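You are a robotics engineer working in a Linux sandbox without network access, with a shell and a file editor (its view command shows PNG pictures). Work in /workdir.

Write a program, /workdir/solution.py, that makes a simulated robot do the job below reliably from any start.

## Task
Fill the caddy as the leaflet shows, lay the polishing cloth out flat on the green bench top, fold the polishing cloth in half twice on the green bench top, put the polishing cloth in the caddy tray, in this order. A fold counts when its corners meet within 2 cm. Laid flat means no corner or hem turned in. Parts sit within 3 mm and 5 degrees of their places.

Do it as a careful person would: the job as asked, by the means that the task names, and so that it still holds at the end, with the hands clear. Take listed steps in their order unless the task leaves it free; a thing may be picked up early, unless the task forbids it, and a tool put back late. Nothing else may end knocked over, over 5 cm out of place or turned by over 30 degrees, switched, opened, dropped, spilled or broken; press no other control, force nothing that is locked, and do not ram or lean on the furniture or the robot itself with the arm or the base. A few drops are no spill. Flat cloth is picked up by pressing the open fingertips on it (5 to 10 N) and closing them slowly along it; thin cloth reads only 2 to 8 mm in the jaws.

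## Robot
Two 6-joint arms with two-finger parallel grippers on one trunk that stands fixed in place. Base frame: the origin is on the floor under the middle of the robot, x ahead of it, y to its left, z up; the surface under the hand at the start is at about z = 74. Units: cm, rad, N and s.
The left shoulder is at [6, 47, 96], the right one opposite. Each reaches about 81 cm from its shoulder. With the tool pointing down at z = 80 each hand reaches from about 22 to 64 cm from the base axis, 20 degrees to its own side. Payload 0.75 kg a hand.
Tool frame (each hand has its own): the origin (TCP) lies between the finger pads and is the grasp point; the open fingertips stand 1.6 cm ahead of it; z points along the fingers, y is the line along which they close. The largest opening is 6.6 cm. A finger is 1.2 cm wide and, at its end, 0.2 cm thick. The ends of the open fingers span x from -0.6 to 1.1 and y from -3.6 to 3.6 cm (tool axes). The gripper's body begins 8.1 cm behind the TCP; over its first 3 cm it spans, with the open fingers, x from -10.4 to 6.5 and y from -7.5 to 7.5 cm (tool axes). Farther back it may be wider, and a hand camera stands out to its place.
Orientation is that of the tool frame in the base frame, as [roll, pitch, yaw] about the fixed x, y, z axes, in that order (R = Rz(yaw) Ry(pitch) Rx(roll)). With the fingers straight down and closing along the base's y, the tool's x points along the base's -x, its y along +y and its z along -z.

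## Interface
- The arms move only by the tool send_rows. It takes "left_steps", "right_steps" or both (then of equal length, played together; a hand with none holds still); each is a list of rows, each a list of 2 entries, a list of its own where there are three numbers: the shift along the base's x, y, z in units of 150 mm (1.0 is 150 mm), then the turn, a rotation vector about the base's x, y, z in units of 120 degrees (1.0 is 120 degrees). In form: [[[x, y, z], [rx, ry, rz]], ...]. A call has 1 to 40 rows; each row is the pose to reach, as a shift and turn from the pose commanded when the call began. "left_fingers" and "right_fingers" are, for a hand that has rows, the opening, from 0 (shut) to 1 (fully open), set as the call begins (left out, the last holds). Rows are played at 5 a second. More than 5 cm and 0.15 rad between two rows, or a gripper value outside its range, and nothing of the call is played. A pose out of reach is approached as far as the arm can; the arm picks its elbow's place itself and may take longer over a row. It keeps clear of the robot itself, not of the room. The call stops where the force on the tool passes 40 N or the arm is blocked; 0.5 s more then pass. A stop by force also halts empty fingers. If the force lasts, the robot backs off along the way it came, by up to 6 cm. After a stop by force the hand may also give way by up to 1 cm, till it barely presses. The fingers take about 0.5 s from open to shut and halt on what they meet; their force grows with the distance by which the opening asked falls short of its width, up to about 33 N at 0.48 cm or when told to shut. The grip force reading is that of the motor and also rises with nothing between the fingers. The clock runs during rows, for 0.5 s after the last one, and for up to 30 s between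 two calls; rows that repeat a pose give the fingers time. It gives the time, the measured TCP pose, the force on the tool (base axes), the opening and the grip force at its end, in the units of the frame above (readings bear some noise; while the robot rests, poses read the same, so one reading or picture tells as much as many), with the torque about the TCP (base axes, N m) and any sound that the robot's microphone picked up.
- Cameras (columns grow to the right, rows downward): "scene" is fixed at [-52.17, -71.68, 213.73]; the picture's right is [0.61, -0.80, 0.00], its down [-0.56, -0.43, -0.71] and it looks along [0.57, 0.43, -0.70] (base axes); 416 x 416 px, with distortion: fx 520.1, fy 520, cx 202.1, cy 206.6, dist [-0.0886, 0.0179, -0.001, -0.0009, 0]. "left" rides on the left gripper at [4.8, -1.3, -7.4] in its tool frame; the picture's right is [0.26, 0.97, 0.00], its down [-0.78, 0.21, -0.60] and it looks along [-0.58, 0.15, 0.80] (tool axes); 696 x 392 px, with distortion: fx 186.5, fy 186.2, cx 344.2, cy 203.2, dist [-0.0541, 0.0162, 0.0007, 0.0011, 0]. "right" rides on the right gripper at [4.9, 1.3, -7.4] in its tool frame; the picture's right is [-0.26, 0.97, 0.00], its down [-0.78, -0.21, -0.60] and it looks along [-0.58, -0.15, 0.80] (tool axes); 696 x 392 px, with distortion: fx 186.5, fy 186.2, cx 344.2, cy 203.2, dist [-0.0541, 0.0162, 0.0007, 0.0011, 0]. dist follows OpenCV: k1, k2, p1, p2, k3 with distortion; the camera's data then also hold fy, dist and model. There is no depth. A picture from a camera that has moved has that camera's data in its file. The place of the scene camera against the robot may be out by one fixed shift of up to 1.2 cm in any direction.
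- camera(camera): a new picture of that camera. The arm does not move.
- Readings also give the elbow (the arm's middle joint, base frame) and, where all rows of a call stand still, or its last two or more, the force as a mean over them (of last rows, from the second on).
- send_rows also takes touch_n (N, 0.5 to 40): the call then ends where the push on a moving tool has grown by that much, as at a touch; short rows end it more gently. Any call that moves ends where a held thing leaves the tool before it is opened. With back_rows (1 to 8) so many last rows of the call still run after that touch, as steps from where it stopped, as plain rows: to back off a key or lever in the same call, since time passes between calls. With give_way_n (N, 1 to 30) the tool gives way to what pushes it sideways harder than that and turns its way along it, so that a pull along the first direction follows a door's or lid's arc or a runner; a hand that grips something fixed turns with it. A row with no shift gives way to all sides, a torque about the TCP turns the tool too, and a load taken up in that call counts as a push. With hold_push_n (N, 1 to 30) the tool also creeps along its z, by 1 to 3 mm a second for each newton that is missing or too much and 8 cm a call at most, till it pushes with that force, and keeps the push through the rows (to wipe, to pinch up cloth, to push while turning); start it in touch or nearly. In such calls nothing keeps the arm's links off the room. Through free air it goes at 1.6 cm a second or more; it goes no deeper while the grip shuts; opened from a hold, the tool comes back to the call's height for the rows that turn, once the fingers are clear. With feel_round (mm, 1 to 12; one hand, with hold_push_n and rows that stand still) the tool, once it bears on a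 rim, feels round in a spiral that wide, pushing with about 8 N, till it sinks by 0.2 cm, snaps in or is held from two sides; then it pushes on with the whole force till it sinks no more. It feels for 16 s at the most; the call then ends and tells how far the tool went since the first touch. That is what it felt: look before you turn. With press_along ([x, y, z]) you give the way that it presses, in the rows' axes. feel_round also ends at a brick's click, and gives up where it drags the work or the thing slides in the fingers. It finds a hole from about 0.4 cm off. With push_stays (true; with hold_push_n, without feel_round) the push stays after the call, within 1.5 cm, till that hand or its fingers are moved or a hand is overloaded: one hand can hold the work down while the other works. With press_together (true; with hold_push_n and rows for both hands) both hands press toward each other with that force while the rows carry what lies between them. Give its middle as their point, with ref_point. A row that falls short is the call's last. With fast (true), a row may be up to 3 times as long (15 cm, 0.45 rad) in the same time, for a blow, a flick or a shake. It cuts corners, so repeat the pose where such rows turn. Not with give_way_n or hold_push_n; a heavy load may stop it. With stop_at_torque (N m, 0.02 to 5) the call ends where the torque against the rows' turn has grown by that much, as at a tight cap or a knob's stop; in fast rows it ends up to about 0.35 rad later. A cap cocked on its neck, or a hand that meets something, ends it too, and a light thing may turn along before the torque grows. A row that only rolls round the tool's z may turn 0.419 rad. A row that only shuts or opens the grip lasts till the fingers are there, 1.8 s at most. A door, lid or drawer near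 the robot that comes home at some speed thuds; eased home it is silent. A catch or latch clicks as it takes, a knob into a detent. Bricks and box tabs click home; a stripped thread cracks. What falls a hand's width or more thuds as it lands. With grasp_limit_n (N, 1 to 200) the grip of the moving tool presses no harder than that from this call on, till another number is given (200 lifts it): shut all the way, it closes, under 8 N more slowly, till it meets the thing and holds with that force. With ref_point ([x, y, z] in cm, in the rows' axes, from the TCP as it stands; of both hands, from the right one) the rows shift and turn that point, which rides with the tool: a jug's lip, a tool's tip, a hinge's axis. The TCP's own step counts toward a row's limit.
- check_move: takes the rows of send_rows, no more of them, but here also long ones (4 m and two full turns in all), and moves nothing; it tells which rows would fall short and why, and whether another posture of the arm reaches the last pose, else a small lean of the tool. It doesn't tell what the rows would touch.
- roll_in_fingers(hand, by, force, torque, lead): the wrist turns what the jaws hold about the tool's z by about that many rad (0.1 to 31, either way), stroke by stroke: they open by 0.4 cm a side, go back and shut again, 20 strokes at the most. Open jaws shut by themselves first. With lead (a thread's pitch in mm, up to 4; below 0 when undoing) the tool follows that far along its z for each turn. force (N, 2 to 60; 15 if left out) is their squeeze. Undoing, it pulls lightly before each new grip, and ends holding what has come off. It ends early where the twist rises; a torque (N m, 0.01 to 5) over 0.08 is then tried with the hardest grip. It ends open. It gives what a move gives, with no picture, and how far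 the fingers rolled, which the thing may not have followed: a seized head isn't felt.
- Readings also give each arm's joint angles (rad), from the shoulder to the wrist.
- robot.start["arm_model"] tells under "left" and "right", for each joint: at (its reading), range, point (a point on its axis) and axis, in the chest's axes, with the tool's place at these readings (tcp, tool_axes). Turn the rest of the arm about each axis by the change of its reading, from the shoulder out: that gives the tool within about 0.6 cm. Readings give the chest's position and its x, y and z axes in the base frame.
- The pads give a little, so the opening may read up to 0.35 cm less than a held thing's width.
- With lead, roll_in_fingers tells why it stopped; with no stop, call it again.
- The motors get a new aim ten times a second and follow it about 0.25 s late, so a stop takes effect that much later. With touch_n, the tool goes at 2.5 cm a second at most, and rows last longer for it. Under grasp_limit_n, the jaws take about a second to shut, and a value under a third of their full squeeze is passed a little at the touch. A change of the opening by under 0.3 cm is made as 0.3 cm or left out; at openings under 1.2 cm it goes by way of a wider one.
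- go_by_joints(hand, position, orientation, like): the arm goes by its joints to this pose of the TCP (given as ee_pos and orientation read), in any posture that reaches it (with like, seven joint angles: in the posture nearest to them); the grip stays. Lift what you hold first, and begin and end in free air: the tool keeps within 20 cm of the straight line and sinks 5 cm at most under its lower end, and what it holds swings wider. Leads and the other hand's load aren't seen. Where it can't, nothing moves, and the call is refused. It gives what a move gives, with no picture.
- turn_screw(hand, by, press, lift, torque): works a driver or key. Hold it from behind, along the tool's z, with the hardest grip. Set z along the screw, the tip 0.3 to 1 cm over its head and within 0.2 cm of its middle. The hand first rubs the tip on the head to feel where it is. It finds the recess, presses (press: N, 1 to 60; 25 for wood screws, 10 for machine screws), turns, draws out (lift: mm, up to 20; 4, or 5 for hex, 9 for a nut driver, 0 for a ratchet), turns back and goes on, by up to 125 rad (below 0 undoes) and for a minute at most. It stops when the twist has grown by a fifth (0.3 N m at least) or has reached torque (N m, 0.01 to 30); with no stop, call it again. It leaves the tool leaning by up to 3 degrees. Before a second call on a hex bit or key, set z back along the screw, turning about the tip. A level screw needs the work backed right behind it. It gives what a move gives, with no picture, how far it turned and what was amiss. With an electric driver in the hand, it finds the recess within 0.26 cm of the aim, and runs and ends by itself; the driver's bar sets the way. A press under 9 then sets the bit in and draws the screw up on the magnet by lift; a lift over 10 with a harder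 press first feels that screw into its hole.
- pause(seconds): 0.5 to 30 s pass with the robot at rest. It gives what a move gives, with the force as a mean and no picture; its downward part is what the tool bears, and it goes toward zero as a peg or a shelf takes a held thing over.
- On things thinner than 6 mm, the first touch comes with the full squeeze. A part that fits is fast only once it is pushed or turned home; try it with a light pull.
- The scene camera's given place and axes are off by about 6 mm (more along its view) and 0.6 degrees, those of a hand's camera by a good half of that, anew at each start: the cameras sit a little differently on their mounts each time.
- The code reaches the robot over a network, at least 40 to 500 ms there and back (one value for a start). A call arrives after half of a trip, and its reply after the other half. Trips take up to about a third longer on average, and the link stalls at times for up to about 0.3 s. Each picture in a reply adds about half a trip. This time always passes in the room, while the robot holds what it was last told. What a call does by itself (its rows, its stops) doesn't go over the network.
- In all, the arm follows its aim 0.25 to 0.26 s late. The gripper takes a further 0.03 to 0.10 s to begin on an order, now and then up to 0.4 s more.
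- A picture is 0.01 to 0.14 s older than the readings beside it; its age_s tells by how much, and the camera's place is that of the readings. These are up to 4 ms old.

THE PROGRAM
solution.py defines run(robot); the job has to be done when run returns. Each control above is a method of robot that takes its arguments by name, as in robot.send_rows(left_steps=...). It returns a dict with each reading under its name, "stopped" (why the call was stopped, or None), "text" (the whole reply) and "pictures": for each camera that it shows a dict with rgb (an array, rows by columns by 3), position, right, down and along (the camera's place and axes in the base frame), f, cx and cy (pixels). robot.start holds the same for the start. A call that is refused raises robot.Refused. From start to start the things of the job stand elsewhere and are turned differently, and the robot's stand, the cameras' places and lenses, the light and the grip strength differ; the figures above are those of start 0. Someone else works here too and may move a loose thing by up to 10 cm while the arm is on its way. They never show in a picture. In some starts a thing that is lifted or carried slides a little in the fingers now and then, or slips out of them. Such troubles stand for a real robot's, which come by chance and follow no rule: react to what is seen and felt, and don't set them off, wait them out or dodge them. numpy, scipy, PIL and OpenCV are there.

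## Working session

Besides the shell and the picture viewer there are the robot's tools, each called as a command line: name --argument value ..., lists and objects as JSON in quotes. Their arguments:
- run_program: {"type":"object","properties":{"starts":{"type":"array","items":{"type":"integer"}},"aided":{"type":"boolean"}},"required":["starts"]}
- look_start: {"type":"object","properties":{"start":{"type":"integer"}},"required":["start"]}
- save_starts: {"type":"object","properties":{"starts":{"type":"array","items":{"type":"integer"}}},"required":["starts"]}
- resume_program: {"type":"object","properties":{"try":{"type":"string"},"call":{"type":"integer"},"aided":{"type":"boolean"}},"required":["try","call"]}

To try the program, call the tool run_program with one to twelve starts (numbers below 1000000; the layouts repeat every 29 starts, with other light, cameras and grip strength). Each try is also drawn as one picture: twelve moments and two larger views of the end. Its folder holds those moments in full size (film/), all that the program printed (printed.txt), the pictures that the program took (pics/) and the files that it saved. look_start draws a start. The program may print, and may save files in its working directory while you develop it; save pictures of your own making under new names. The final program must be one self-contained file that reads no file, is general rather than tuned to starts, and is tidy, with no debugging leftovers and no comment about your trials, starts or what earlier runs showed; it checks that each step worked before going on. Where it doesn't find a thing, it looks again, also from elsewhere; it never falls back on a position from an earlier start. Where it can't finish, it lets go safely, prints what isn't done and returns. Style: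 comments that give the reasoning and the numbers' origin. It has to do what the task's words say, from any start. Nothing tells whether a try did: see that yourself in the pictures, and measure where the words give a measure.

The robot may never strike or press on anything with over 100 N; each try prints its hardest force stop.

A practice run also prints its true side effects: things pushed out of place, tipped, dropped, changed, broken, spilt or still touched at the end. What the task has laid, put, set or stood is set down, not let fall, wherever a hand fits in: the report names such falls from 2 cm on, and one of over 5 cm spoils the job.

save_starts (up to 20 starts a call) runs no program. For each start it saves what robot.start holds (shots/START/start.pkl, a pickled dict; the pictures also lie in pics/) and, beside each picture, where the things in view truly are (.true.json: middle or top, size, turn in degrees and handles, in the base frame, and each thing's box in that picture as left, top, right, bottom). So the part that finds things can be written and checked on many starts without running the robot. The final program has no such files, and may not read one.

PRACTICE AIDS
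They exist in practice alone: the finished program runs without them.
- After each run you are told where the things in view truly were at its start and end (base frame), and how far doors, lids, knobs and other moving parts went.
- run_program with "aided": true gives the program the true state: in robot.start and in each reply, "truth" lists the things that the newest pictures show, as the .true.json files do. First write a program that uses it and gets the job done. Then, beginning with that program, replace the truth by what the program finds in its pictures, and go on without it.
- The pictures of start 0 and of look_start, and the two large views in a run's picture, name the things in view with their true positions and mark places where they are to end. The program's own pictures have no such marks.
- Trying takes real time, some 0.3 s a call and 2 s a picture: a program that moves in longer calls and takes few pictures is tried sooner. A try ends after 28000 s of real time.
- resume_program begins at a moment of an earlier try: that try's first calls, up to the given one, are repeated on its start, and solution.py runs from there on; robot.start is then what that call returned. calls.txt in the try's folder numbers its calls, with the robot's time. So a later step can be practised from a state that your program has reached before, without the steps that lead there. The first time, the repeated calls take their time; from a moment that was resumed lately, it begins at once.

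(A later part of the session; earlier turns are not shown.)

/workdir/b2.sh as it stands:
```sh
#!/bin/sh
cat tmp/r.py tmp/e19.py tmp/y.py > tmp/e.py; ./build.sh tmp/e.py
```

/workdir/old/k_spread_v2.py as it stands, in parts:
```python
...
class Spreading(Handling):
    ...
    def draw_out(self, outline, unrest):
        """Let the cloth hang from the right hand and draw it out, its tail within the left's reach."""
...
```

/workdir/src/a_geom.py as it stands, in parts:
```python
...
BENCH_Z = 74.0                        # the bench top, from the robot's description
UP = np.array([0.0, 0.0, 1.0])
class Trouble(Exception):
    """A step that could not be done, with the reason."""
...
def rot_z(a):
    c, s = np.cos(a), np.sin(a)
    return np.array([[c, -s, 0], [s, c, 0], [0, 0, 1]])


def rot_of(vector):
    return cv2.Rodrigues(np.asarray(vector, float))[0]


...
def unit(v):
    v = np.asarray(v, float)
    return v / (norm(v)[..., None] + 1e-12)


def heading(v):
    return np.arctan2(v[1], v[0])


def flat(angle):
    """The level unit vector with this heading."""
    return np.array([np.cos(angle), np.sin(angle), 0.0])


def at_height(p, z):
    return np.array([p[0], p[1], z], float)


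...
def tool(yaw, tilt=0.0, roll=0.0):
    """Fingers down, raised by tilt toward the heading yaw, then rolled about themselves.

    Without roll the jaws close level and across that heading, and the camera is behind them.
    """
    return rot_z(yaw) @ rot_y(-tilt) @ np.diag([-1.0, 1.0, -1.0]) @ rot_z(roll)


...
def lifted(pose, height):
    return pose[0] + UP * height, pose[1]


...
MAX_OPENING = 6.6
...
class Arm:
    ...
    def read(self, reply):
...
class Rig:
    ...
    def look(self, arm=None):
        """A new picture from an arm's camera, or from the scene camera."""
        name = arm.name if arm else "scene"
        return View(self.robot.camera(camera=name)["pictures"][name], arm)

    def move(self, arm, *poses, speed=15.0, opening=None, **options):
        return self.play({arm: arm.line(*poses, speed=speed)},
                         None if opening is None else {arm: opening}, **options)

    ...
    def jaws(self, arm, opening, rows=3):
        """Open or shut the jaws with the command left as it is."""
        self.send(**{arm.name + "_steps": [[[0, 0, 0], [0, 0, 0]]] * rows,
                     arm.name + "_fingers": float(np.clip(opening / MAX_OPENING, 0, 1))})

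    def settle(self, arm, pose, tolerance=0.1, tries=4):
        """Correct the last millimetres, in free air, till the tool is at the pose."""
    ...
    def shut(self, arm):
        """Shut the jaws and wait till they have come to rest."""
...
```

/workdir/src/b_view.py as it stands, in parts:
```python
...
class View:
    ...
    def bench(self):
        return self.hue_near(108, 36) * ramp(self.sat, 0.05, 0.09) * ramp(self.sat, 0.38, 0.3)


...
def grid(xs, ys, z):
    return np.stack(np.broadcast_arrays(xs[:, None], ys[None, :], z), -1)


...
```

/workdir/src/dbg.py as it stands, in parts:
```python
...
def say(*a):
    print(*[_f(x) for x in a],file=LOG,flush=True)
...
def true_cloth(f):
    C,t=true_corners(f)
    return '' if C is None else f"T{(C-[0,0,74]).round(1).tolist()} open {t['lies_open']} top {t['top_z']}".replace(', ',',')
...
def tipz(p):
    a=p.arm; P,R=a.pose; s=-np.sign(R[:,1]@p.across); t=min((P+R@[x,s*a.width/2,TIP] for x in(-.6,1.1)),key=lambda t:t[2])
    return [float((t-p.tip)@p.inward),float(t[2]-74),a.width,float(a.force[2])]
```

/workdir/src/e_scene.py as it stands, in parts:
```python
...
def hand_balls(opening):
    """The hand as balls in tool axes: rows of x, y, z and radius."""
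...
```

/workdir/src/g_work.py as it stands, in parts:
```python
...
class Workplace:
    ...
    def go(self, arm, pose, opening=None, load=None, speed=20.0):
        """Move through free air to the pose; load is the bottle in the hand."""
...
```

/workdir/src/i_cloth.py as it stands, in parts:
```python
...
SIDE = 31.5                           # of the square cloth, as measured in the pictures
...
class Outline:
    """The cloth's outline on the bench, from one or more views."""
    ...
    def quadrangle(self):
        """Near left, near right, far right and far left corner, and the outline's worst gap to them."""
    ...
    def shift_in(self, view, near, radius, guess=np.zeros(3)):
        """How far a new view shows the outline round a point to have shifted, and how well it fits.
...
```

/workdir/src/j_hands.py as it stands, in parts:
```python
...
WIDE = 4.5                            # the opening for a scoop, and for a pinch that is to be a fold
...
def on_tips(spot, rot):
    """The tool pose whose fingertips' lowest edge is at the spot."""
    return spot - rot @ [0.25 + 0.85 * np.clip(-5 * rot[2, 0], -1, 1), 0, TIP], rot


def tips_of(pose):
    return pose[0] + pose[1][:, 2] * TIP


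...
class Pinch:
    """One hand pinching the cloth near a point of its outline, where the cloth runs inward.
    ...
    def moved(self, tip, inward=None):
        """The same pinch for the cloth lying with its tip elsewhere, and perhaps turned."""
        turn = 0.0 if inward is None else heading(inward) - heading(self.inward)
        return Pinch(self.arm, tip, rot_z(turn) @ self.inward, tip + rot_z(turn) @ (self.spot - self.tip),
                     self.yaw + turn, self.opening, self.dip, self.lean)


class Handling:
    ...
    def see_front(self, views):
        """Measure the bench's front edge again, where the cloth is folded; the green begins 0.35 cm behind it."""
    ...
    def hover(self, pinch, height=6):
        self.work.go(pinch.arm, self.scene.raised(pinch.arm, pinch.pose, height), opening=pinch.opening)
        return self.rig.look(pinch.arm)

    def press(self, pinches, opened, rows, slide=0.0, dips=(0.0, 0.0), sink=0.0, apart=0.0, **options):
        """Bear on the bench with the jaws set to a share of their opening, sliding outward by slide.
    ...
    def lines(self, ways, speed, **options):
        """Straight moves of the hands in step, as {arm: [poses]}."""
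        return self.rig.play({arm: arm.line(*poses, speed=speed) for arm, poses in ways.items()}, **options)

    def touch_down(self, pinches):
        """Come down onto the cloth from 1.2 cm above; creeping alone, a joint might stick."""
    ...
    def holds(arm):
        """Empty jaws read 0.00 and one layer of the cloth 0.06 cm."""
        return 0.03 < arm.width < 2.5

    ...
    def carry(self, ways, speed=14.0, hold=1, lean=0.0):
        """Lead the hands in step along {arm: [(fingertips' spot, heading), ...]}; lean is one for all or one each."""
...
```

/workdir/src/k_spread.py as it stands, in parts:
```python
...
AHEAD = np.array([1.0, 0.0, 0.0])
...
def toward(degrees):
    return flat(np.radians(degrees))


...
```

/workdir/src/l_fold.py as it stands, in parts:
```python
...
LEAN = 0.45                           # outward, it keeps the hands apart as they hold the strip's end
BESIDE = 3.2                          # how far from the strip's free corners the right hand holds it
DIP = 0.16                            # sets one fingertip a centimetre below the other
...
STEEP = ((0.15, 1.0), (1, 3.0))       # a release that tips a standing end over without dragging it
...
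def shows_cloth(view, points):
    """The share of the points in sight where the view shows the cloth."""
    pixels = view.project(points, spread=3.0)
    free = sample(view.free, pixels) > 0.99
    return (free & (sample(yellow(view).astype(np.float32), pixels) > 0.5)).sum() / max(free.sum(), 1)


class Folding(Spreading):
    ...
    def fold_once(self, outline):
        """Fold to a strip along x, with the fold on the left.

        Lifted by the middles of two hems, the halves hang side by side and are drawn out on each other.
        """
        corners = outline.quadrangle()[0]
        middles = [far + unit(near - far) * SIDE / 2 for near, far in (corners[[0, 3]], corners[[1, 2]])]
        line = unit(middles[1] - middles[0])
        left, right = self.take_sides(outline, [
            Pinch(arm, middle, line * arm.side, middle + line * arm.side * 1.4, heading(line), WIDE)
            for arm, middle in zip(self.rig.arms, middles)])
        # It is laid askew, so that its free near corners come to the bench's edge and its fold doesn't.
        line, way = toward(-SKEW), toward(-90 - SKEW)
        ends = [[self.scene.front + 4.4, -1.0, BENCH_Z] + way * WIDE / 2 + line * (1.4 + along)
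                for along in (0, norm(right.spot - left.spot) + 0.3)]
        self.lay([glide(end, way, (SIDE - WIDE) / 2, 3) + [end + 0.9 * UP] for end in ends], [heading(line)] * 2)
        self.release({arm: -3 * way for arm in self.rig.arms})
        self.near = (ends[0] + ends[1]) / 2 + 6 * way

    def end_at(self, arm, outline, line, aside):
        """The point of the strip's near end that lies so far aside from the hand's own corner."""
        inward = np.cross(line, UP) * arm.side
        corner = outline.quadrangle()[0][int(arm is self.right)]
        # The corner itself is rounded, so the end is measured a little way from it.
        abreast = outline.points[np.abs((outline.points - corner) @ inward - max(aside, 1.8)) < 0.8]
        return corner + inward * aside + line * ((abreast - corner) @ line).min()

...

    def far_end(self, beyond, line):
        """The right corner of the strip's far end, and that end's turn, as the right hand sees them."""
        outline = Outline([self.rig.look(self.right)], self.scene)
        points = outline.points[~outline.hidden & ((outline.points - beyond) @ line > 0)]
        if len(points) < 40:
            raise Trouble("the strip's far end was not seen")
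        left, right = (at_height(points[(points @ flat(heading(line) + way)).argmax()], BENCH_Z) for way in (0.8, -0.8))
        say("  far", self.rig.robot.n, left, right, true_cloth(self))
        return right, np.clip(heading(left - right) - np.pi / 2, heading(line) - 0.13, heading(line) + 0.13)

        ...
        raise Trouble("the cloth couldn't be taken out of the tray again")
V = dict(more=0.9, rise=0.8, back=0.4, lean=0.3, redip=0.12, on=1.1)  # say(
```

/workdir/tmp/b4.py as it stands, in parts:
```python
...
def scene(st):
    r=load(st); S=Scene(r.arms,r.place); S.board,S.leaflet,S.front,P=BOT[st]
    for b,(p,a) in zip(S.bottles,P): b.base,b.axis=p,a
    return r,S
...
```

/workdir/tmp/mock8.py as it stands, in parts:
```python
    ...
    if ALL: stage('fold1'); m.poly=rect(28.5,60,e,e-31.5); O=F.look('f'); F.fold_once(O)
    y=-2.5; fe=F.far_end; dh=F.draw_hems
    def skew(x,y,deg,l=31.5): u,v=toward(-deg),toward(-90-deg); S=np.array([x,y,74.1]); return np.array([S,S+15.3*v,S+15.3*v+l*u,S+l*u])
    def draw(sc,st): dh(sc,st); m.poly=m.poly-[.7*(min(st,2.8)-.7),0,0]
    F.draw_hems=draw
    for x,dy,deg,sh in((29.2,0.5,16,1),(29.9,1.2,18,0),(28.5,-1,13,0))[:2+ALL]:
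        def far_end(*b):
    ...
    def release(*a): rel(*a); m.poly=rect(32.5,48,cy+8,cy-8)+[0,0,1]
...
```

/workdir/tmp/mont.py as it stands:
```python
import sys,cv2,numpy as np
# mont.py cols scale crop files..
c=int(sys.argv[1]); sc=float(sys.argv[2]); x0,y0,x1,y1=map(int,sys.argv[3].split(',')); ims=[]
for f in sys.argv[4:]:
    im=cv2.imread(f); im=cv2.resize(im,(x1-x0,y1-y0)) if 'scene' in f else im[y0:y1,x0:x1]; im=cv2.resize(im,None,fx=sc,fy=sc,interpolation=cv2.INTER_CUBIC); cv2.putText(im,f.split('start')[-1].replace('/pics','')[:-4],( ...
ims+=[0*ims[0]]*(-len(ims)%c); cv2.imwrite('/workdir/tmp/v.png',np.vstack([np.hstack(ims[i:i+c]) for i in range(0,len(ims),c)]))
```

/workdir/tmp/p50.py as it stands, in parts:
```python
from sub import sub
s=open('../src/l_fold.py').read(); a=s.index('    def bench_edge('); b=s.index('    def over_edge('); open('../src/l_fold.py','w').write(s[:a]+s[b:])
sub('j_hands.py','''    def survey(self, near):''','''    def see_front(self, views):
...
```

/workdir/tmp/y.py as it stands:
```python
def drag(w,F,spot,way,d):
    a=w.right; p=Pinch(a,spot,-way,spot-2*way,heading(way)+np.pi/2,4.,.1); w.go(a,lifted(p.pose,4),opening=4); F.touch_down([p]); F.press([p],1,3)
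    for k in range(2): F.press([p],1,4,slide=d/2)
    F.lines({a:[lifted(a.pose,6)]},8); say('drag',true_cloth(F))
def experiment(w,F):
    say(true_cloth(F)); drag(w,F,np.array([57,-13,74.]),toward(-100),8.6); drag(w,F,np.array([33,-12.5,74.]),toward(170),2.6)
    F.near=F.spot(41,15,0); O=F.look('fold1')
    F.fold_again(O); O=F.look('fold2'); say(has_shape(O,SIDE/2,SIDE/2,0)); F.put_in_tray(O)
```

```bash
cd /workdir; cat runs/052*/log.txt | cut -c1-300; ls runs/052*/pics/*.png | xargs -n1 basename | tr '\n' ' '
```

```text
T[[61.3,-17.0,0.2],[29.8,-17.4,0.1],[29.8,-17.7,0.3],[61.1,-18.1,0.1]] open 0.51 top 75.6
drag T[[58.5,-25.3,0.1],[28.5,-15.9,0.1],[28.3,-16.1,0.3],[57.9,-26.3,0.1]] open 0.5 top 75.7
drag T[[57.0,-25.2,0.1],[26.9,-15.7,0.1],[26.3,-15.8,0.2],[56.1,-26.2,0.1]] open 0.52 top 75.7
  front 24.45 64.0 0.0 62.9
LOOK fold1 22 392.9 2 0.52 [31.73, 15.98, 32.18, 15.56] 0.73 T[[57.0,-25.2,0.1],[26.9,-15.7,0.1],[26.3,-15.8,0.2],[56.1,-26.2,0.1]] open 0.52 top 75.7
  front 25.05 69.0 0.0 68.36
  end 24 [27.17, -13.34] 0.949999988079071 25.05 T[[57.0,-25.2,0.1],[26.9,-15.7,0.1],[26.3,-15.8,0.2],[56.1,-26.2,0.1]] open 0.52 top 75.7
  down [-2.54, -0.8, 6.59, 10.3] T[[57.0,-25.2,0.1],[26.9,-15.5,0.1],[26.4,-15.6,0.2],[56.1,-26.2,0.1]] open 0.51 top 75.7
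  drawn 2.32 4.43 [-2.18, -0.58, 5.11, 12.6] T[[56.0,-25.1,0.1],[25.9,-15.4,0.1],[25.3,-15.5,0.2],[55.0,-26.1,0.1]] open 0.51 top 75.7
  risen [-2.29, 0.47, 4.44, -4.8] T[[55.5,-25.0,0.1],[25.4,-15.3,0.1],[24.8,-15.5,0.2],[54.5,-26.0,0.1]] open 0.52 top 75.7
  front 25.1 54.0 0.0 53.41
  end 37 [25.75, -12.94] 0.9300000071525574 25.1 T[[55.5,-25.0,0.1],[25.4,-15.3,0.1],[24.8,-15.5,0.2],[54.5,-26.0,0.1]] open 0.52 top 75.7
  down [-1.0, -0.82, 6.51, 10.9] T[[55.5,-25.0,0.1],[25.5,-15.2,0.1],[24.9,-15.3,0.2],[54.5,-26.0,0.1]] open 0.51 top 75.6
  drawn 2.25 4.45 [-0.76, -0.63, 5.25, 10.7] T[[54.5,-24.9,0.1],[24.7,-15.1,0.1],[24.1,-15.0,0.5],[53.4,-25.9,0.1]] open 0.52 top 75.7
  risen [-0.39, 0.38, 4.48, 0.0] T[[53.9,-24.8,0.1],[24.3,-14.6,0.1],[24.2,-14.4,2.0],[52.7,-25.9,0.1]] open 0.51 top 76.0
  on [27.61, -12.17, 74.58] T[[53.9,-24.8,0.1],[24.5,-14.8,0.0],[24.1,-14.5,1.7],[52.7,-25.9,0.1]] open 0.51 top 75.8
  shut [28.3, -12.09, 74.87] 0.3 437.7 T[[53.7,-24.7,0.1],[26.9,-14.1,1.4],[27.2,-13.4,2.7],[51.3,-25.9,0.1]] open 0.47 top 76.7
  up 0.3 T[[53.8,-24.7,0.1],[27.4,-14.9,1.9],[27.8,-14.3,3.0],[51.3,-25.9,0.1]] open 0.47 top 77.0
  front 24.8 14.0 0.0 11.71
  fold end 58 [-2.93, -1.6] 0.8500000238418579 [27.74, -3.42, 74.1]
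  shut [1.29, 0.23, 0.7, 9.5] T[[53.8,-24.7,0.1],[27.4,-15.2,2.2],[27.9,-14.9,3.1],[51.3,-25.9,0.1]] open 0.45 top 77.4
  lifted 68 0.26 0.3 stayed 0.36 9.05 T[[53.8,-24.7,0.1],[28.8,-15.3,6.7],[29.3,-15.3,7.2],[51.3,-26.0,0.1]] open 0.42 top 82.2
  dragged T[[45.3,-21.4,0.1],[21.7,-13.5,11.9],[22.0,-13.4,12.3],[41.8,-22.8,0.1]] open 0.38 top 88.2
  far 71 [50.11, -8.31, 74.0] [45.42, -21.41, 74.0] T[[45.3,-21.4,0.1],[29.5,-16.1,11.5],[29.8,-16.2,11.9],[41.8,-22.8,0.1]] open 0.3 top 87.2
  pushed 73 16 -0.31 T[[45.3,-21.4,0.1],[40.1,-19.1,4.9],[40.4,-19.1,5.2],[41.9,-22.8,0.1]] open 0.25 top 79.7
  laid [44.23, -17.9, 74.0] [44.05, -17.72, 75.08] T[[45.4,-21.4,0.2],[42.5,-19.8,2.4],[42.7,-19.8,2.7],[41.9,-22.8,0.4]] open 0.24 top 77.5
  released T[[45.4,-21.4,0.2],[43.1,-21.1,2.2],[44.6,-20.5,2.7],[41.9,-22.9,0.1]] open 0.25 top 77.1
  front 24.6 120.0 0.0 120.0
LOOK fold2 82 495.7 1 0.25 [16.08, 14.78, 14.92, 17.03] 1.72 T[[45.4,-21.4,0.2],[43.1,-21.1,2.2],[44.6,-20.5,2.7],[41.9,-22.9,0.1]] open 0.25 top 77.1
False
  count 61
  caddy 85 61 [-0.02, 0.01] -0.0
  side 0.75 [42.93, -7.84, 74.2] 0.42
  shut [2.47, 0.37, 0.41, 10.4] T[[45.3,-21.5,0.2],[44.0,-20.2,2.0],[44.9,-20.5,2.7],[41.9,-22.9,0.1]] open 0.23 top 78.0
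  up 0.41 T[[45.3,-21.6,0.2],[44.4,-19.7,2.0],[43.5,-20.3,3.0],[41.9,-22.9,0.1]] open 0.23 top 77.8
  drawn [39.08, 26.06, 76.15] T[[44.6,12.8,0.7],[43.6,15.6,2.8],[45.0,14.3,3.2],[42.1,12.0,0.8]] open 0.23 top 78.0
  in tray T[[44.5,12.7,0.7],[43.6,15.4,2.9],[45.4,14.3,2.9],[42.1,11.9,0.9]] open 0.24 top 78.0
  count 63
  caddy 103 63 [0.05, -0.01] 0.0
TRAY 103 541.9 0.24 [15.96, 14.81, 15.27, 15.94] 1.04 [[-13.66, 8.29], [-14.95, -6.46], [0.23, -8.12], [2.29, 7.69]] T[[44.5,12.7,0.7],[43.6,15.4,2.9],[45.4,14.3,2.9],[42.1,11.9,0.9]] open 0.24 top 78.0
185_right.png 186_left.png 187_right.png 206_right.png 208_right.png 211_right.png 220_right.png 222_right.png 224_right.png 235_right.png 237_right.png 239_right.png 242_right.png 244_right.png 247_left.png 255_left.png 257_right.png 261_right.png 263_right.png 265_left.png 266_right.png 273_right.png 276_left.png 278_left.png 287_left.png 290_left.png 295_left.png 
```

```bash
cd /workdir; python3 tmp/mont.py 3 1.3 150,60,480,330 runs/052*/pics/{235,237,239,242,244,257,263,266}_right.png runs/052*/pics/265_left.png
```

```text
(no output)
```

View /workdir/tmp/v.png

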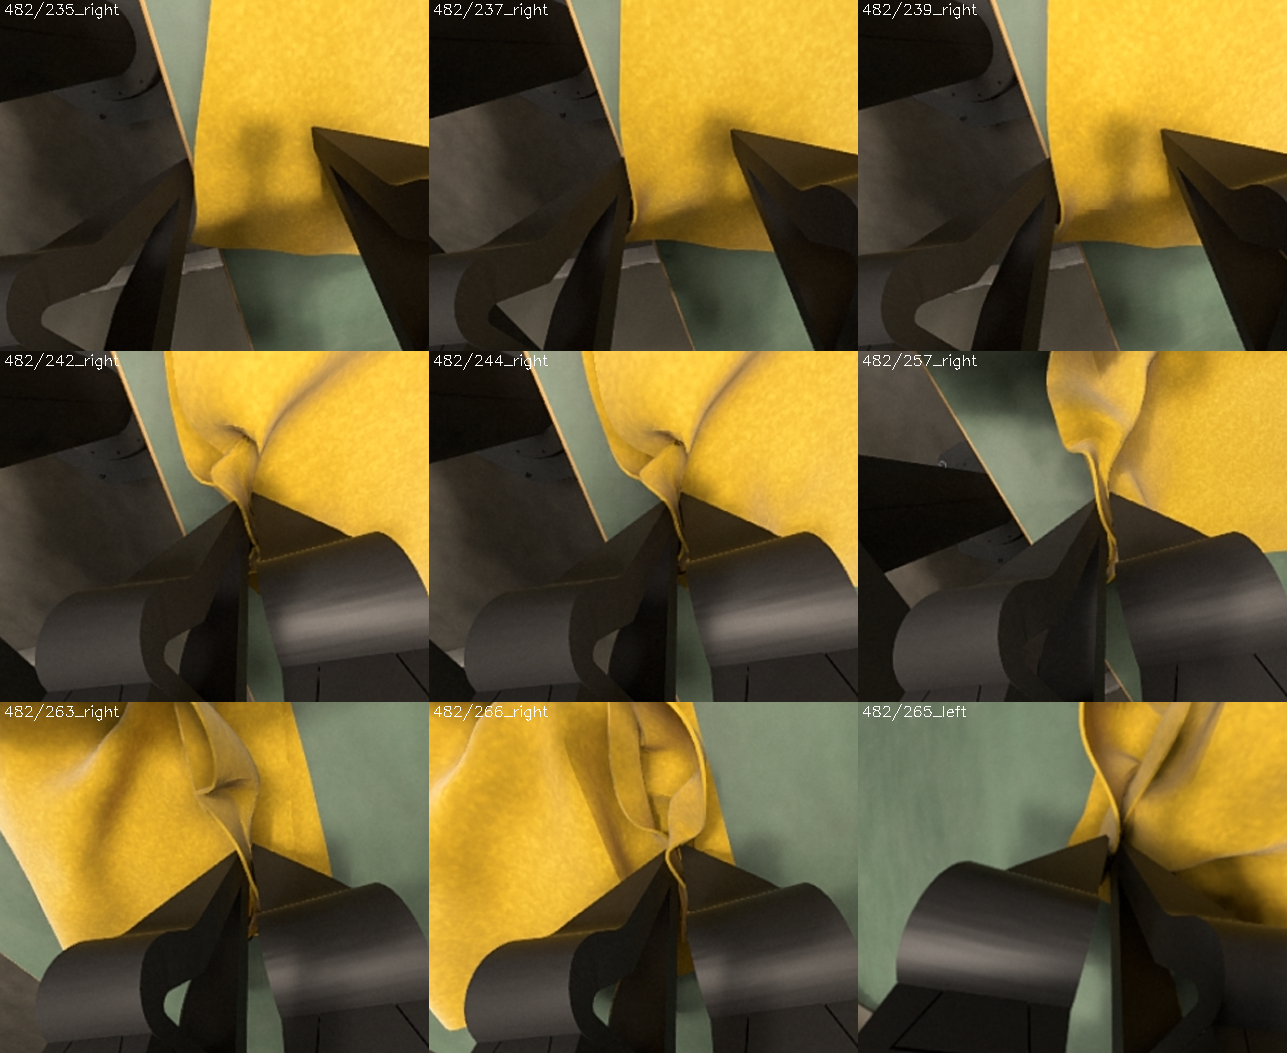

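```bash
cd /workdir; cp src/l_fold.py old/l_fold_v11.py
cat src/i_cloth.py | sed -n 1,118p; grep -n "def settle" -A22 src/a_geom.py; grep -n "def shut" -A14 src/a_geom.py;  grep -n "def jaws" -A10 src/a_geom.py; grep -n "def play" -A48 src/a_geom.py; grep -n "def tool" -A8 src/a_geom.py
```

```text
# ---------------------------------------------------------------- seeing the cloth

SIDE = 31.5                           # of the square cloth, as measured in the pictures
CELL = 0.2                            # of the maps of the bench


def yellow(view):
    """How much each pixel looks like the cloth; overexposed, it is paler and greener."""
    bright = ramp(view.val, 220, 250)
    return view.hue_near(45 + 4 * bright, 11 + 4 * bright) * ramp(view.sat + 0.15 * bright, 0.4, 0.6)


def crossing(a, u, b, v):
    """Where two level lines meet, each given as a point and a direction."""
    return a + u * np.cross(b - a, v)[2] / (np.cross(u, v)[2] + 1e-9)


class Outline:
    """The cloth's outline on the bench, from one or more views."""

    def __init__(self, views, scene, in_tray=False):
        xs, ys = np.arange(12, 90, CELL), scene.caddy[1] + np.arange(-90, 15, CELL)
        cells = grid(xs, ys, BENCH_Z + (CADDY_FLOOR + 0.5 if in_tray else 0.1))
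        cloth, seen = np.ones(cells.shape[:2], np.float32), np.zeros(cells.shape[:2], bool)
        for view in views:
            colour, free = cv2.split(sample(np.dstack([yellow(view), view.free]).astype(np.float32),
                                            view.project(cells, spread=3.0)))
            # What stands up from the bench hides some of it, but never the same part in all views.
            cloth = np.where(free > 0.99, np.minimum(cloth, colour), cloth)
            seen |= free > 0.99
        # The caddy's pale block and the oil in it look much like the cloth.
        before_block = (cells - at_height(scene.caddy, 0)) @ flat(scene.caddy[2]) < BLOCK_X - 0.3
        seen &= before_block if in_tray else scene.caddy_distance(cells) > 0.3
        mask = cv2.morphologyEx(((cloth > 0.5) & seen).astype(np.uint8), cv2.MORPH_CLOSE, np.ones((3, 3)))
        contours = cv2.findContours(mask, cv2.RETR_EXTERNAL, cv2.CHAIN_APPROX_NONE)[0]
        contour = max(contours, key=cv2.contourArea, default=np.zeros((1, 1, 2), np.int32))
        mask = cv2.drawContours(0 * mask, [contour], 0, 1, -1)
        self.area, self.middle, self.origin = mask.sum() * CELL ** 2, cells[mask > 0].mean(0), cells[0, 0]
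        inside, outside = (cv2.distanceTransform(m, cv2.DIST_L2, cv2.DIST_MASK_PRECISE) for m in (mask, 1 - mask))
        self.depths = (inside - outside + 0.5 - mask) * CELL
        rows, columns = contour[:, 0, 1], contour[:, 0, 0]
        hidden = cv2.dilate((~seen).astype(np.uint8), np.ones((5, 5)))[rows, columns]
        # Points 0.25 cm apart, counterclockwise as seen from above.
        points = gaussian_filter1d(cells[rows, columns], 1.0, axis=0, mode="wrap")
        way = np.r_[0, np.cumsum(norm(np.diff(points, axis=0)))]
        steps = np.arange(0, way[-1] + 0.01, 0.25)
        self.points = np.array([np.interp(steps, way, column) for column in points.T]).T
        self.hidden = np.interp(steps, way, hidden) > 0

    def depth(self, points):
        """How far the points lie inside the outline; negative outside."""
        return sample(self.depths + 50, (points - self.origin)[..., 1::-1] / CELL) - 50

    def inward(self, i):
        return np.cross(UP, self.line(i - 8, i + 9)[1])

    def line(self, first, last):
        """A point and the direction of the line through a run of the outline, and its crookedness."""
        run = np.take(self.points, np.arange(first, last), axis=0, mode="wrap")
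        _, spread, axes = np.linalg.svd(run - run.mean(0), full_matrices=False)
        return run.mean(0), axes[0] * np.sign(axes[0] @ (run[-1] - run[0])), spread[1] / np.sqrt(len(run))

    def corners(self):
        """The outline's tips as (doubt, tip, inward direction, index), the likest to a corner first."""
        before, after = (unit(np.roll(self.points, k, 0) - self.points) for k in (10, -10))
        sharp = (before * after).sum(1) - 2 * (np.cross(after, before)[:, 2] < 0)
        found = []
        while sharp.max() > -0.7:
            i = sharp.argmax()
            sharp[np.arange(i - 10, i + 11) % len(sharp)] = -2
            if np.take(self.hidden, np.arange(i - 6, i + 7), mode="wrap").any():
                continue
            doubt = 0
            for length in (24, 12):   # a true corner has straight edges at a right angle
                (a, u, bend_a), (b, v, bend_b) = self.line(i - length, i - 1), self.line(i + 2, i + length + 1)
                doubt += abs(np.arcsin(np.clip(u @ v, -1, 1))) + 3 * (bend_a + bend_b)
            tip = crossing(a, u, b, v)
            found.append((doubt, tip if norm(tip - self.points[i]) < 1 else self.points[i], unit(v - u), i))
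        return sorted(found, key=lambda corner: corner[0])

    def longest_edge(self, outward):
        """A point on the longest straight edge that faces about outward, and its counterclockwise direction."""
        hull = cv2.convexHull(self.points[:, :2].astype(np.float32))
        ends = cv2.approxPolyDP(hull, 0.7, True)[:, 0]
        ends = np.c_[ends, self.points[:len(ends), 2]]
        edges = np.roll(ends, -1, 0) - ends
        i = (norm(edges) * np.maximum(np.cross(unit(edges), UP) @ outward - 0.6, 0) ** 0.25).argmax()
        return ends[i], unit(edges[i])

    def quadrangle(self):
        """Near left, near right, far right and far left corner, and the outline's worst gap to them."""
        box = cv2.boxPoints(cv2.minAreaRect(self.points[:, :2].astype(np.float32)))
        box = np.c_[box, self.points[:4, 2]]
        box = box[np.argsort([wrap(heading(p - box.mean(0)) - np.radians(270)) for p in box])]
        lines = []
        for a, b in zip(box, np.roll(box, -1, 0)):
            first, last = (norm(self.points - (a + (b - a) * share)).argmin() for share in (0.12, 0.88))
            lines.append(self.line(first, first + max((last - first) % len(self.points), 3))[:2])
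        corners = np.array([crossing(*lines[i - 1], *lines[i]) for i in range(4)])
        return corners, np.abs(self.depth(np.linspace(corners, np.roll(corners, -1, 0), 40))).max()

    def shift_in(self, view, near, radius, guess=np.zeros(3)):
        """How far a new view shows the outline round a point to have shifted, and how well it fits.

        Shifts within 4 cm of the guess are tried. The fit is 1 if all that is seen agrees.
        """
        steps = CELL * np.arange(-20 - int(radius / CELL), 21 + int(radius / CELL))
        cells = grid(near[0] + steps, near[1] + steps, self.origin[2])
        colour, free = cv2.split(sample(np.dstack([yellow(view), view.free]).astype(np.float32),
                                        view.project(cells + guess, spread=3.0)))
        depth, seen = self.depth(cells[20:-20, 20:-20]), np.float32(free > 0.99)
        pattern = np.float32(np.sign(depth) * (np.abs(depth) < 1.5) * (norm(cells[20:-20, 20:-20] - near) < radius))
        agree = cv2.matchTemplate((2 * colour - 1) * seen, pattern, cv2.TM_CCORR)
        fit = agree / np.maximum(cv2.matchTemplate(seen, np.abs(pattern), cv2.TM_CCORR), 0.4 * np.abs(pattern).sum() + 1)
        shifts = grid(CELL * np.arange(-20, 21), CELL * np.arange(-20, 21), 0.0)
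        best = np.unravel_index((fit - 0.01 * norm(shifts)).argmax(), fit.shape)
356:    def settle(self, arm, pose, tolerance=0.1, tries=4):
357-        """Correct the last millimetres, in free air, till the tool is at the pose."""
358-        for _ in range(tries):
359-            now = arm.pose
360-            if norm(now[0] - pose[0]) + 8 * norm(vector_of(now[1] @ pose[1].T)) < tolerance:
361-                break
362-            before, aim, lead = arm.angles, arm.follow([pose])[0], arm.lead
363-            aim = np.where(np.abs(aim - before) > 0.001, aim, before)
364-            if self.play({arm: [aim]}, hold=1):
365-                break
366-            # A joint that turned round and went too far has less friction than was thought.
367-            over = (arm.angles - aim) * arm.lead * (arm.lead == -lead)
368-            arm.friction = np.clip(arm.friction - 0.3 * over, 0.2 * FRICTION, 1.4 * FRICTION)
369-            arm.resync()
370-        arm.goal = pose
371-
372-    def shut(self, arm):
373-        """Shut the jaws and wait till they have come to rest."""
374-        self.jaws(arm, 0)
375-        for _ in range(8):
376-            before = arm.width
377-            self.jaws(arm, 0, rows=2)
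378-            if before - arm.width < 0.03 and arm.grip > 6:
372:    def shut(self, arm):
373-        """Shut the jaws and wait till they have come to rest."""
374-        self.jaws(arm, 0)
375-        for _ in range(8):
376-            before = arm.width
377-            self.jaws(arm, 0, rows=2)
378-            if before - arm.width < 0.03 and arm.grip > 6:
379-                break
351:    def jaws(self, arm, opening, rows=3):
352-        """Open or shut the jaws with the command left as it is."""
353-        self.send(**{arm.name + "_steps": [[[0, 0, 0], [0, 0, 0]]] * rows,
354-                     arm.name + "_fingers": float(np.clip(opening / MAX_OPENING, 0, 1))})
355-
356-    def settle(self, arm, pose, tolerance=0.1, tries=4):
357-        """Correct the last millimetres, in free air, till the tool is at the pose."""
358-        for _ in range(tries):
359-            now = arm.pose
360-            if norm(now[0] - pose[0]) + 8 * norm(vector_of(now[1] @ pose[1].T)) < tolerance:
361-                break
295:    def play(self, paths, opening=None, hold=0, free=True, **options):
296-        """Play {arm: path} together and return why the robot stopped, or None.
297-
298-        opening is {arm: cm}; hold repeats the last row; free=False says that the hand may
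299-        lean on something, so that where it rests tells nothing about its command.
300-        """
301-        count, columns = max(len(path) for path in paths.values()), []
302-        for arm, path in paths.items():
303-            path = np.array([arm.angles, *path])
304-            shares = np.linspace(0, len(path) - 1, count + 1)[1:]
305-            path = np.array([np.interp(shares, np.arange(len(path)), c) for c in path.T]).T
306-            columns.append(arm.commands(path))
307-            arm.goal = arm.forward(path[-1])
308-        rows = list(zip(*columns))
309-        rows += rows[-1:] * hold
310-        for arm, cm in (opening or {}).items():
311-            options[arm.name + "_fingers"] = float(np.clip(cm / MAX_OPENING, 0, 1))
312-        stopped, shortfalls = None, 0
313-        while rows and not stopped:
314-            rows = short_rows([arm.command for arm in paths], rows)
315-            for arm, chunk in zip(paths, zip(*rows[:40])):
316-                (p0, rot0), arm.command = arm.command, chunk[-1]
317-                options[arm.name + "_steps"] = [
318-                    [((p - p0) / 15).tolist(), (vector_of(rot @ rot0.T) / np.radians(120)).tolist()]
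319-                    for p, rot in chunk]
320-            reply = self.send(**options)
321-            # Near the straight wrist a row may fall short, which ends its call; the way is taken
322-            # up from there.
323-            stopped, short = reply["stopped"], re.search(r"out of reach.*?row (\d+)", reply["text"])
324-            rows = rows[int(short[1]) if short else 40:]
325-            if short:
326-                say("  short", self.robot.n, reply["text"][short.end():].split("\n")[0], [a.q for a in paths])
327-                shortfalls += 1
328-                stopped = stopped or ("out of reach" if shortfalls > 3 or not rows else None)
329-                for arm in paths:
330-                    arm.resync()
331-        for arm in paths:
332-            if free or stopped:
333-                arm.resync()
334-            if stopped:
335-                arm.goal = arm.pose
336-        return stopped
337-
338-    def look(self, arm=None):
339-        """A new picture from an arm's camera, or from the scene camera."""
340-        name = arm.name if arm else "scene"
341-        return View(self.robot.camera(camera=name)["pictures"][name], arm)
342-
343-    def move(self, arm, *poses, speed=15.0, opening=None, **options):
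82:def tool(yaw, tilt=0.0, roll=0.0):
83-    """Fingers down, raised by tilt toward the heading yaw, then rolled about themselves.
84-
85-    Without roll the jaws close level and across that heading, and the camera is behind them.
86-    """
87-    return rot_z(yaw) @ rot_y(-tilt) @ np.diag([-1.0, 1.0, -1.0]) @ rot_z(roll)
88-
89-
90-def aimed(target, distance, yaw, tilt, roll=0.0):
```

```bash
cd /workdir/tmp; cat > p61.py <<'E'
s=open('../src/l_fold.py').read()
a=s.index("    def end_at("); b=s.index("    def far_end(")
new='''    def draw_out(self, spot, by):
        """Draw the strip toward the robot: a fingertip that bears on it takes both layers along."""
        finger = Pinch(self.right, spot, AHEAD, spot, np.pi / 2, 0.0)
        self.work.go(self.right, lifted(finger.pose, 4), opening=0)
        self.touch_down([finger])
        self.press([finger], 0, 3)
        self.press([finger], 0, 5, slide=by)
        self.lines({self.right: [lifted(self.right.pose, 6)]}, 8)
        say("  drawn out", by, true_cloth(self))

    def take_corners(self, outline, line):
        """Grip the strip's free near corners where they stand out over the bench's edge; returns their place.

        On the bench, a fingertip rides over the lower hem and a pinch takes the top layer alone.
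        Here the outer fingertip comes from below them, and neither layer is dragged.
        """
        arm, inward = self.right, toward(45)
        corner = seen = outline.quadrangle()[0][1]
        for _ in range(4):
            view = self.hover(Pinch(arm, corner, inward, corner + 2.5 * inward, heading(inward) + np.pi / 2, MAX_OPENING))
            self.see_front([view])
            shift, fit = outline.shift_in(view, seen, 6.0, corner - seen)
            corner = seen + shift
            overhang = self.scene.front - corner[0]
            say("  corner", self.rig.robot.n, corner[:2], fit, overhang, true_cloth(self))
            if fit < 0.5 or abs(overhang - OVERHANG) < 0.8 or overhang > OVERHANG:
                break
            self.draw_out(corner + 8 * line + 3 * np.cross(UP, line), OVERHANG - overhang + 0.3)
            corner = corner - (OVERHANG - overhang) * AHEAD
        if fit < 0.5 or not -0.8 < overhang - OVERHANG < 1.3:
            raise Trouble("the strip's corners are not over the bench's edge")
        # There is little choice in x: the fingertip has to clear the bench, and the hand the robot.
        spot = corner + [overhang + 0.3, V["tab"] * np.sqrt(2) - overhang - 0.3, 0]
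        grip = Pinch(arm, corner, inward, spot, heading(inward) + np.pi / 2, MAX_OPENING, V["dip"], V["lam"])
        for opening in (MAX_OPENING, 4.4, 2.2, 0):
            # The hand rises as the jaws close, so that the inner fingertip stays just above the cloth.
            pose = on_tips(at_height(spot, BENCH_Z + V["z"] - np.sin(grip.dip) * max(opening - 1.1, 0) / 2), grip.pose[1])
            if opening == MAX_OPENING:
                self.rig.move(arm, lifted(pose, 4), lifted(pose, 2.5), speed=9, hold=1)
                self.rig.settle(arm, lifted(pose, 2.5), 0.2, 3)
            self.rig.move(arm, pose, speed=4, hold=1)
            self.rig.settle(arm, pose, 0.3, 1)
            say("   at", opening, arm.pose[0] - pose[0], arm.force, true_cloth(self)); self.rig.look(arm)
            if opening < MAX_OPENING:
                self.rig.jaws(arm, opening)
        self.rig.shut(arm)
        say("  shut", tips_of(arm.pose), arm.width, self.rig.robot.t, true_cloth(self)); self.rig.look(arm)
        if not self.holds(arm):
            raise Trouble("the strip's corners were missed")
        return corner

    def take_fold(self, outline, line, shift):
        """The left hand scoops up the near end of the strip's fold, whose bulge keeps it off the bench."""
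        corner, inward = outline.quadrangle()[0][0], np.cross(line, UP)
        # The corner itself is rounded, so the end is measured a little way from it.
        abreast = outline.points[np.abs((outline.points - corner) @ inward - 1.8) < 0.8]
        seen = corner + 0.8 * inward + line * ((abreast - corner) @ line).min()
        end = seen + shift
        scoop = Pinch(self.left, end, AHEAD, end + AHEAD * (WIDE / 2 - 0.65), np.pi / 2, WIDE, 0.17, LEAN)
        view = self.hover(scoop)
        self.see_front([view])
        shift, fit = outline.shift_in(view, seen + inward, 4.0, shift)
        end = seen + shift
        say("  fold end", self.rig.robot.n, shift[:2], fit, end)
        if fit < 0.5 or end[0] < self.scene.front - 0.7:
            raise Trouble("the left hand can't reach the strip's end")
        # Its outer fingertip has to stand on the bench, if need be on the cloth: beside it, it would catch.
        scoop = scoop.moved(end + AHEAD * max(self.scene.front + 1.1 - end[0], 0))
        self.touch_down([scoop])
        self.press([scoop], 1, 5)
        # Between the steps the hand sinks, which keeps its outer fingertip down.
        for opening in (3.5, 2.5, 1.5):
            self.press([scoop], opening / WIDE, 2, sink=0.12)
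            if self.left.width > opening + 0.45 and self.left.grip > 8:
                raise Trouble("the left hand's fingertip has caught")
        self.press([scoop], 0, 3)
        say("  shut", tipz(scoop), true_cloth(self)); self.rig.look(self.left)
        return scoop.hold

    def fold_again(self, outline):
        """Turn the strip's near end over onto its far one, to a square with that fold toward the robot."""
        corners = outline.quadrangle()[0]
        line = unit(corners[2:].sum(0) - corners[:2].sum(0))
        axes, twist = rot_z(heading(line)), np.pi / 4 - heading(line)
        corner = self.take_corners(outline, line)
        place = at_height(tips_of(self.right.pose), BENCH_Z)
        tab = (place - corner) @ axes
        apart = (self.take_fold(outline, line, corner - corners[1]) - place) @ axes
        low = {arm: [lifted(arm.pose, 0.4)] for arm in self.rig.arms}
        raised = {arm: [(arm.pose[0] + 1.5 * line + 4.5 * UP, arm.pose[1])] for arm in self.rig.arms}

        def lead(spots, turn, side, speed, hold=1):
            """side is 1 before the end is turned over and -1 after; the right hand turns with its corners."""
            self.carry({self.left: [(spot + rot_z(turn) @ (apart * [side, 1, 0]), turn + np.pi / 2) for spot in spots],
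                        self.right: [(spot, turn + np.pi / 2 + side * twist) for spot in spots]}, speed, hold, (LEAN, V["lean"]))

        # The hands turn only once they are above the robot's platform.
        self.lines(raised, 7)
        lead([place + 2 * line + 6.5 * UP], heading(line), 0, 7)
        share = shows_cloth(self.rig.look(self.right), corner + grid([0.7, 1.2, 1.7], np.arange(1, 6, 0.5), 0.0).reshape(-1, 3) @ axes.T)
        say("  lifted", self.rig.robot.n, self.left.width, self.right.width, "stayed", share, tab, apart, true_cloth(self))
        if share > 0.5:
            # Laid back, the strip can be taken up again.
            self.lines({arm: raised[arm] + low[arm] for arm in self.rig.arms}, 6, hold=1)
            self.release({self.left: -line, self.right: np.array([0, -2, 0])}, 4.0, STEEP)
            raise Trouble("the lower layer stayed on the bench")
        # The far end is out of the left hand's reach, so the strip is drawn nearer first.
        back = place + line * (self.scene.front - 3.5 - place[0])
        lead([back + 3 * line + 8.5 * UP, back + 11.3 * UP], heading(line), 0, 9)
        say("  dragged", true_cloth(self))
        lead([back + 4 * line + 12.5 * UP, back + 9.5 * line + 11.5 * UP], heading(line), 0, 9, 3)
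        corner, turn = self.far_end(back + 15 * line, line)
        end = corner + rot_z(turn) @ (tab * [-1, 1, 0])
        lead([end - 7 * flat(turn) + 8 * UP, end - 2.5 * flat(turn) + 4 * UP], turn, -0.3, 7, 2)
        # The rolling fold has pushed the lower half along a little.
        outline = Outline([self.rig.look(self.right)], self.scene)
        points = (outline.points[~outline.hidden] - corner) @ rot_z(turn)
        pushed = points[(np.abs(points[:, 1] - 4) < 2.5) & (np.abs(points[:, 0] - 0.5) < 2), 0]
        say("  pushed", self.rig.robot.n, len(pushed), np.median(pushed) if len(pushed) else 0, true_cloth(self))
        end += flat(turn) * (np.median(pushed) if len(pushed) > 5 else 0.3)
        lead([end - 0.7 * flat(turn) + 2 * UP, end + 0.7 * UP], turn, -1, 6, 2)
        say("  laid", end, tips_of(self.right.pose), true_cloth(self)); self.rig.look(self.left); self.rig.look(self.right)
        self.release({self.left: 3.5 * flat(turn), self.right: 3.5 * flat(turn - twist)}, WIDE, STEEP)
        say("  released", true_cloth(self))
        self.near = corner + [-6, 9, 0]

'''
s=s[:a]+new+s[b:]
a=s.index("BESIDE ="); b=s.index("STEEP =")
s=s[:a]+'''SKEW = 17                             # degrees by which the strip points to the right
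OVERHANG = 2.8                        # of the strip's free near corners, over the bench's edge
'''+s[b:]
s=s.replace("ends = [[self.scene.front + 4.4, -1.0, BENCH_Z]","ends = [[self.scene.front - OVERHANG - way[0] * SIDE / 2, -1.0, BENCH_Z]")
s=s[:s.index("V = dict(")]+'V = dict(lean=0.2, tab=2.7, dip=0.33, lam=0.45, z=0.5)  # say(\n'
open('../src/l_fold.py','w').write(s)
E
python3 p61.py; python3 - <<'E'
s=open('mock8.py').read()
s=s.replace("dh=F.draw_hems","dh=F.draw_out").replace("def draw(sc,st): dh(sc,st); m.poly=m.poly-[.7*(min(st,2.8)-.7),0,0]","def draw(sc,st): dh(sc,st); m.poly=m.poly-[st-.3,0,0]").replace("F.draw_hems=draw","F.draw_out=draw").replace("((29.2,0.5,16,1),(29.9,1.2,18,0),(28.5,-1,13,0))","((26.6,0.5,17,1),(28.4,1.2,19,0),(26.0,-1,14,0))")
open('mock8.py','w').write(s)
E
sed -i 's/toward(170),2.6)/toward(170),6.2)/; s/np.array(\[33,-12.5,74.\])/np.array([37,-13.5,74.])/; s/; F.put_in_tray(O)//' y.py; cd ..; ./b2.sh; cd tmp; python3 mock8.py 14 2>&1 | cut -c1-160 | uniq | head -70
```

```text
===== 14
-- fold1 4
-- fold2 50
True
  MOCK gap right 0.3 [ 24.45 -14.92  77.92]
  MOCK gap right -0.7 [ 24.45 -14.92  76.14]
  MOCK gap right -0.7 [ 24.45 -14.92  75.64]
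  MOCK gap right -0.7 [ 24.45 -14.92  75.78]
  MOCK gap right -0.7 [ 24.45 -14.92  75.99]
  MOCK gap right -0.7 [ 24.45 -14.92  76.14]
  MOCK gap right -0.7 [ 24.45 -14.92  76.32]
  MOCK gap left 0.9 [27.67 -1.49 76.01]
  MOCK gap left 0.9 [27.67 -1.49 75.93]
  MOCK gap left 0.8 [27.67 -1.49 75.85]
  MOCK gap left 0.8 [27.67 -1.49 75.81]
  MOCK gap left 0.8 [27.67 -1.49 75.77]
  MOCK gap right -0.4 [ 24.66 -14.98  76.96]
  MOCK straight right 1.3 [ 25.58 -15.43  80.96] [ 1.01  0.21  2.35  0.04  0.13 -1.17]
  MOCK hands 1.0 [ 26.03 -14.95  82.07]
Traceback (most recent call last):
  File "/workdir/tmp/mock8.py", line 17, in <module>
    try: F.fold_again(O)
         ~~~~~~~~~~~~^^^
  File "/workdir/src/l_fold.py", line 204, in fold_again
    share = shows_cloth(self.rig.look(self.right), corner + grid([0.7, 1.2, 1.7], np.arange(1, 6, 0.5), 0.0).reshape(-1, 3) @ axes.T)
                                                            ~~~~^^^^^^^^^^^^^^^^^^^^^^^^^^^^^^^^^^^^^^^^^^^^
  File "/workdir/src/b_view.py", line 114, in grid
    return np.stack(np.broadcast_arrays(xs[:, None], ys[None, :], z), -1)
                                        ~~^^^^^^^^^
TypeError: list indices must be integers or slices, not tuple
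```

```bash
cd /workdir/tmp; grep -n "def clearance" -A26 ../src/e_scene.py | cut -c1-150; cat > g1.py <<'E'
from mock import *
B=hand_balls(6.6)
for way in (1,-1):
 for phi in (35,45,55,65,75,90):
  for dip in (.25,.33,.42):
    row=[]
    for lam in (.15,.3,.45,.6):
        inw=toward(phi); side=np.cross(inw,UP)
        rot=rot_of(np.cross(inw,UP)*dip)@tool(heading(inw)+way*np.pi/2,way*lam)
        p,R=on_tips(np.array([25.1+.3*0,-15,74.5-np.sin(dip)*2.75]),rot)
        P=p+B[:,:3]@R.T; d=np.hypot(np.maximum(P[:,0]-17.3,0),np.maximum(P[:,2]-83.3,0))-B[:,3]
        i=d.argmin(); body=B[:,2]<-6; row.append(f"{d[i]:5.1f}({(P[body,2]-B[body,3]).min()-74:3.1f})")
    print(way,phi,dip,*row)
E
python3 g1.py
```

```text
103:    def clearance(self, poses, balls, skip=None):
104-        """For each tool pose, the least gap between the balls that ride on it and the scene."""
105-        points = np.array([p + balls[:, :3] @ rot.T for p, rot in poses])
106-        return (self.distance(points, skip) - balls[:, 3]).min(1)
107-
108-    def uncovered(self, view, but):
109-        """1 for the pixels that show neither the fingers nor a known bottle other than but."""
110-        mask = view.free.copy()
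111-        for bottle in self.known(but):
112-            pixels = view.project(bottle.rims())
113-            if pixels.min() > -9e3:
114-                cv2.fillConvexPoly(mask, cv2.convexHull(pixels.astype(np.int32)), 0)
115-        return mask
116-
117-    @staticmethod
118-    def raised(arm, pose, height):
119-        """The pose so much higher, and nearer as far as need be: higher up the arm reaches less far."""
120-        p = pose[0] + UP * height
121-        for _ in range(15):
122-            if arm.reaches((p, pose[1])):
123-                break
124-            p = p - flat(arm.bearing(p))
125-        return p, pose[1]
126-
127-    def route(self, arm, goal, balls, skip=None):
128-        """Poses that lead the arm to the goal clear of things: straight if so, else over them."""
129-        ends = min(self.clearance([arm.pose, goal], balls, skip).min(), 1.5)
1 35 0.25  -1.0(5.4)  -1.0(4.5)  -1.0(3.4)  -0.0(2.2)
1 35 0.33  -1.0(4.8)  -1.0(3.9)  -1.0(2.8)  -0.6(1.6)
1 35 0.42  -1.0(4.0)  -1.0(3.2)  -1.0(2.2)  -1.0(1.0)
1 45 0.25  -1.0(5.4)  -1.0(4.5)   0.0(3.4)   1.3(2.2)
1 45 0.33  -1.0(4.8)  -1.0(3.9)  -0.5(2.8)   0.8(1.6)
1 45 0.42  -1.0(4.0)  -1.0(3.2)  -1.0(2.2)   0.3(1.0)
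1 55 0.25  -1.0(5.4)  -0.1(4.5)   1.3(3.4)   2.7(2.2)
1 55 0.33  -1.0(4.8)  -0.5(3.9)   0.9(2.8)   2.2(1.6)
1 55 0.42  -1.0(4.0)  -0.9(3.2)  -0.1(2.2)   1.2(1.0)
1 65 0.25  -0.1(5.4)   0.9(4.5)   2.2(3.4)   3.5(2.2)
1 65 0.33  -0.8(4.8)   0.2(3.9)   1.4(2.8)   2.7(1.6)
1 65 0.42  -1.0(4.0)  -0.7(3.2)   0.5(2.2)   1.6(1.0)
1 75 0.25  -0.1(5.4)   1.1(4.5)   2.5(3.4)   4.0(2.2)
1 75 0.33  -0.8(4.8)   0.4(3.9)   1.7(2.8)   3.2(1.6)
1 75 0.42  -1.0(4.0)  -0.5(3.2)   0.7(2.2)   2.4(1.0)
1 90 0.25   0.2(5.4)   1.5(4.5)   3.2(3.4)   5.1(2.2)
1 90 0.33  -0.5(4.8)   0.8(3.9)   2.6(2.8)   4.6(1.6)
1 90 0.42  -1.0(4.0)  -0.1(3.2)   2.0(2.2)   4.1(1.0)
-1 35 0.25  -1.0(5.9)  -1.0(5.0)  -0.7(3.2)   0.3(1.3)
-1 35 0.33  -1.0(5.0)  -1.0(4.4)  -1.0(2.6)  -0.3(0.8)
-1 35 0.42  -1.2(4.0)  -1.1(3.6)  -1.0(2.0)  -0.9(0.2)
-1 45 0.25  -1.0(5.9)  -0.8(5.0)   0.4(3.2)   1.6(1.3)
-1 45 0.33  -1.0(5.0)  -1.0(4.4)  -0.1(2.6)   1.1(0.8)
-1 45 0.42  -1.2(4.0)  -1.0(3.6)  -0.6(2.0)   0.6(0.2)
-1 55 0.25  -0.8(5.9)   0.3(5.0)   1.7(3.2)   3.1(1.3)
-1 55 0.33  -1.0(5.0)  -0.1(4.4)   1.3(2.6)   2.6(0.8)
-1 55 0.42  -1.1(4.0)  -0.5(3.6)   0.9(2.0)   2.2(0.2)
-1 65 0.25   0.0(5.9)   1.1(5.0)   2.4(3.2)   3.9(1.3)
-1 65 0.33  -0.2(5.0)   0.8(4.4)   2.1(2.6)   3.5(0.8)
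-1 65 0.42  -0.5(4.0)   0.5(3.6)   1.8(2.0)   3.2(0.2)
-1 75 0.25   0.6(5.9)   1.7(5.0)   3.2(3.2)   4.8(1.3)
-1 75 0.33   0.4(5.0)   1.6(4.4)   3.0(2.6)   4.6(0.8)
-1 75 0.42   0.3(4.0)   1.4(3.6)   2.8(2.0)   4.3(0.2)
-1 90 0.25   1.8(5.9)   3.0(5.0)   4.6(3.2)   6.2(1.3)
-1 90 0.33   1.8(5.0)   3.0(4.4)   4.6(2.6)   6.2(0.8)
-1 90 0.42   1.8(4.0)   3.0(3.6)   4.6(2.0)   6.2(0.2)
```

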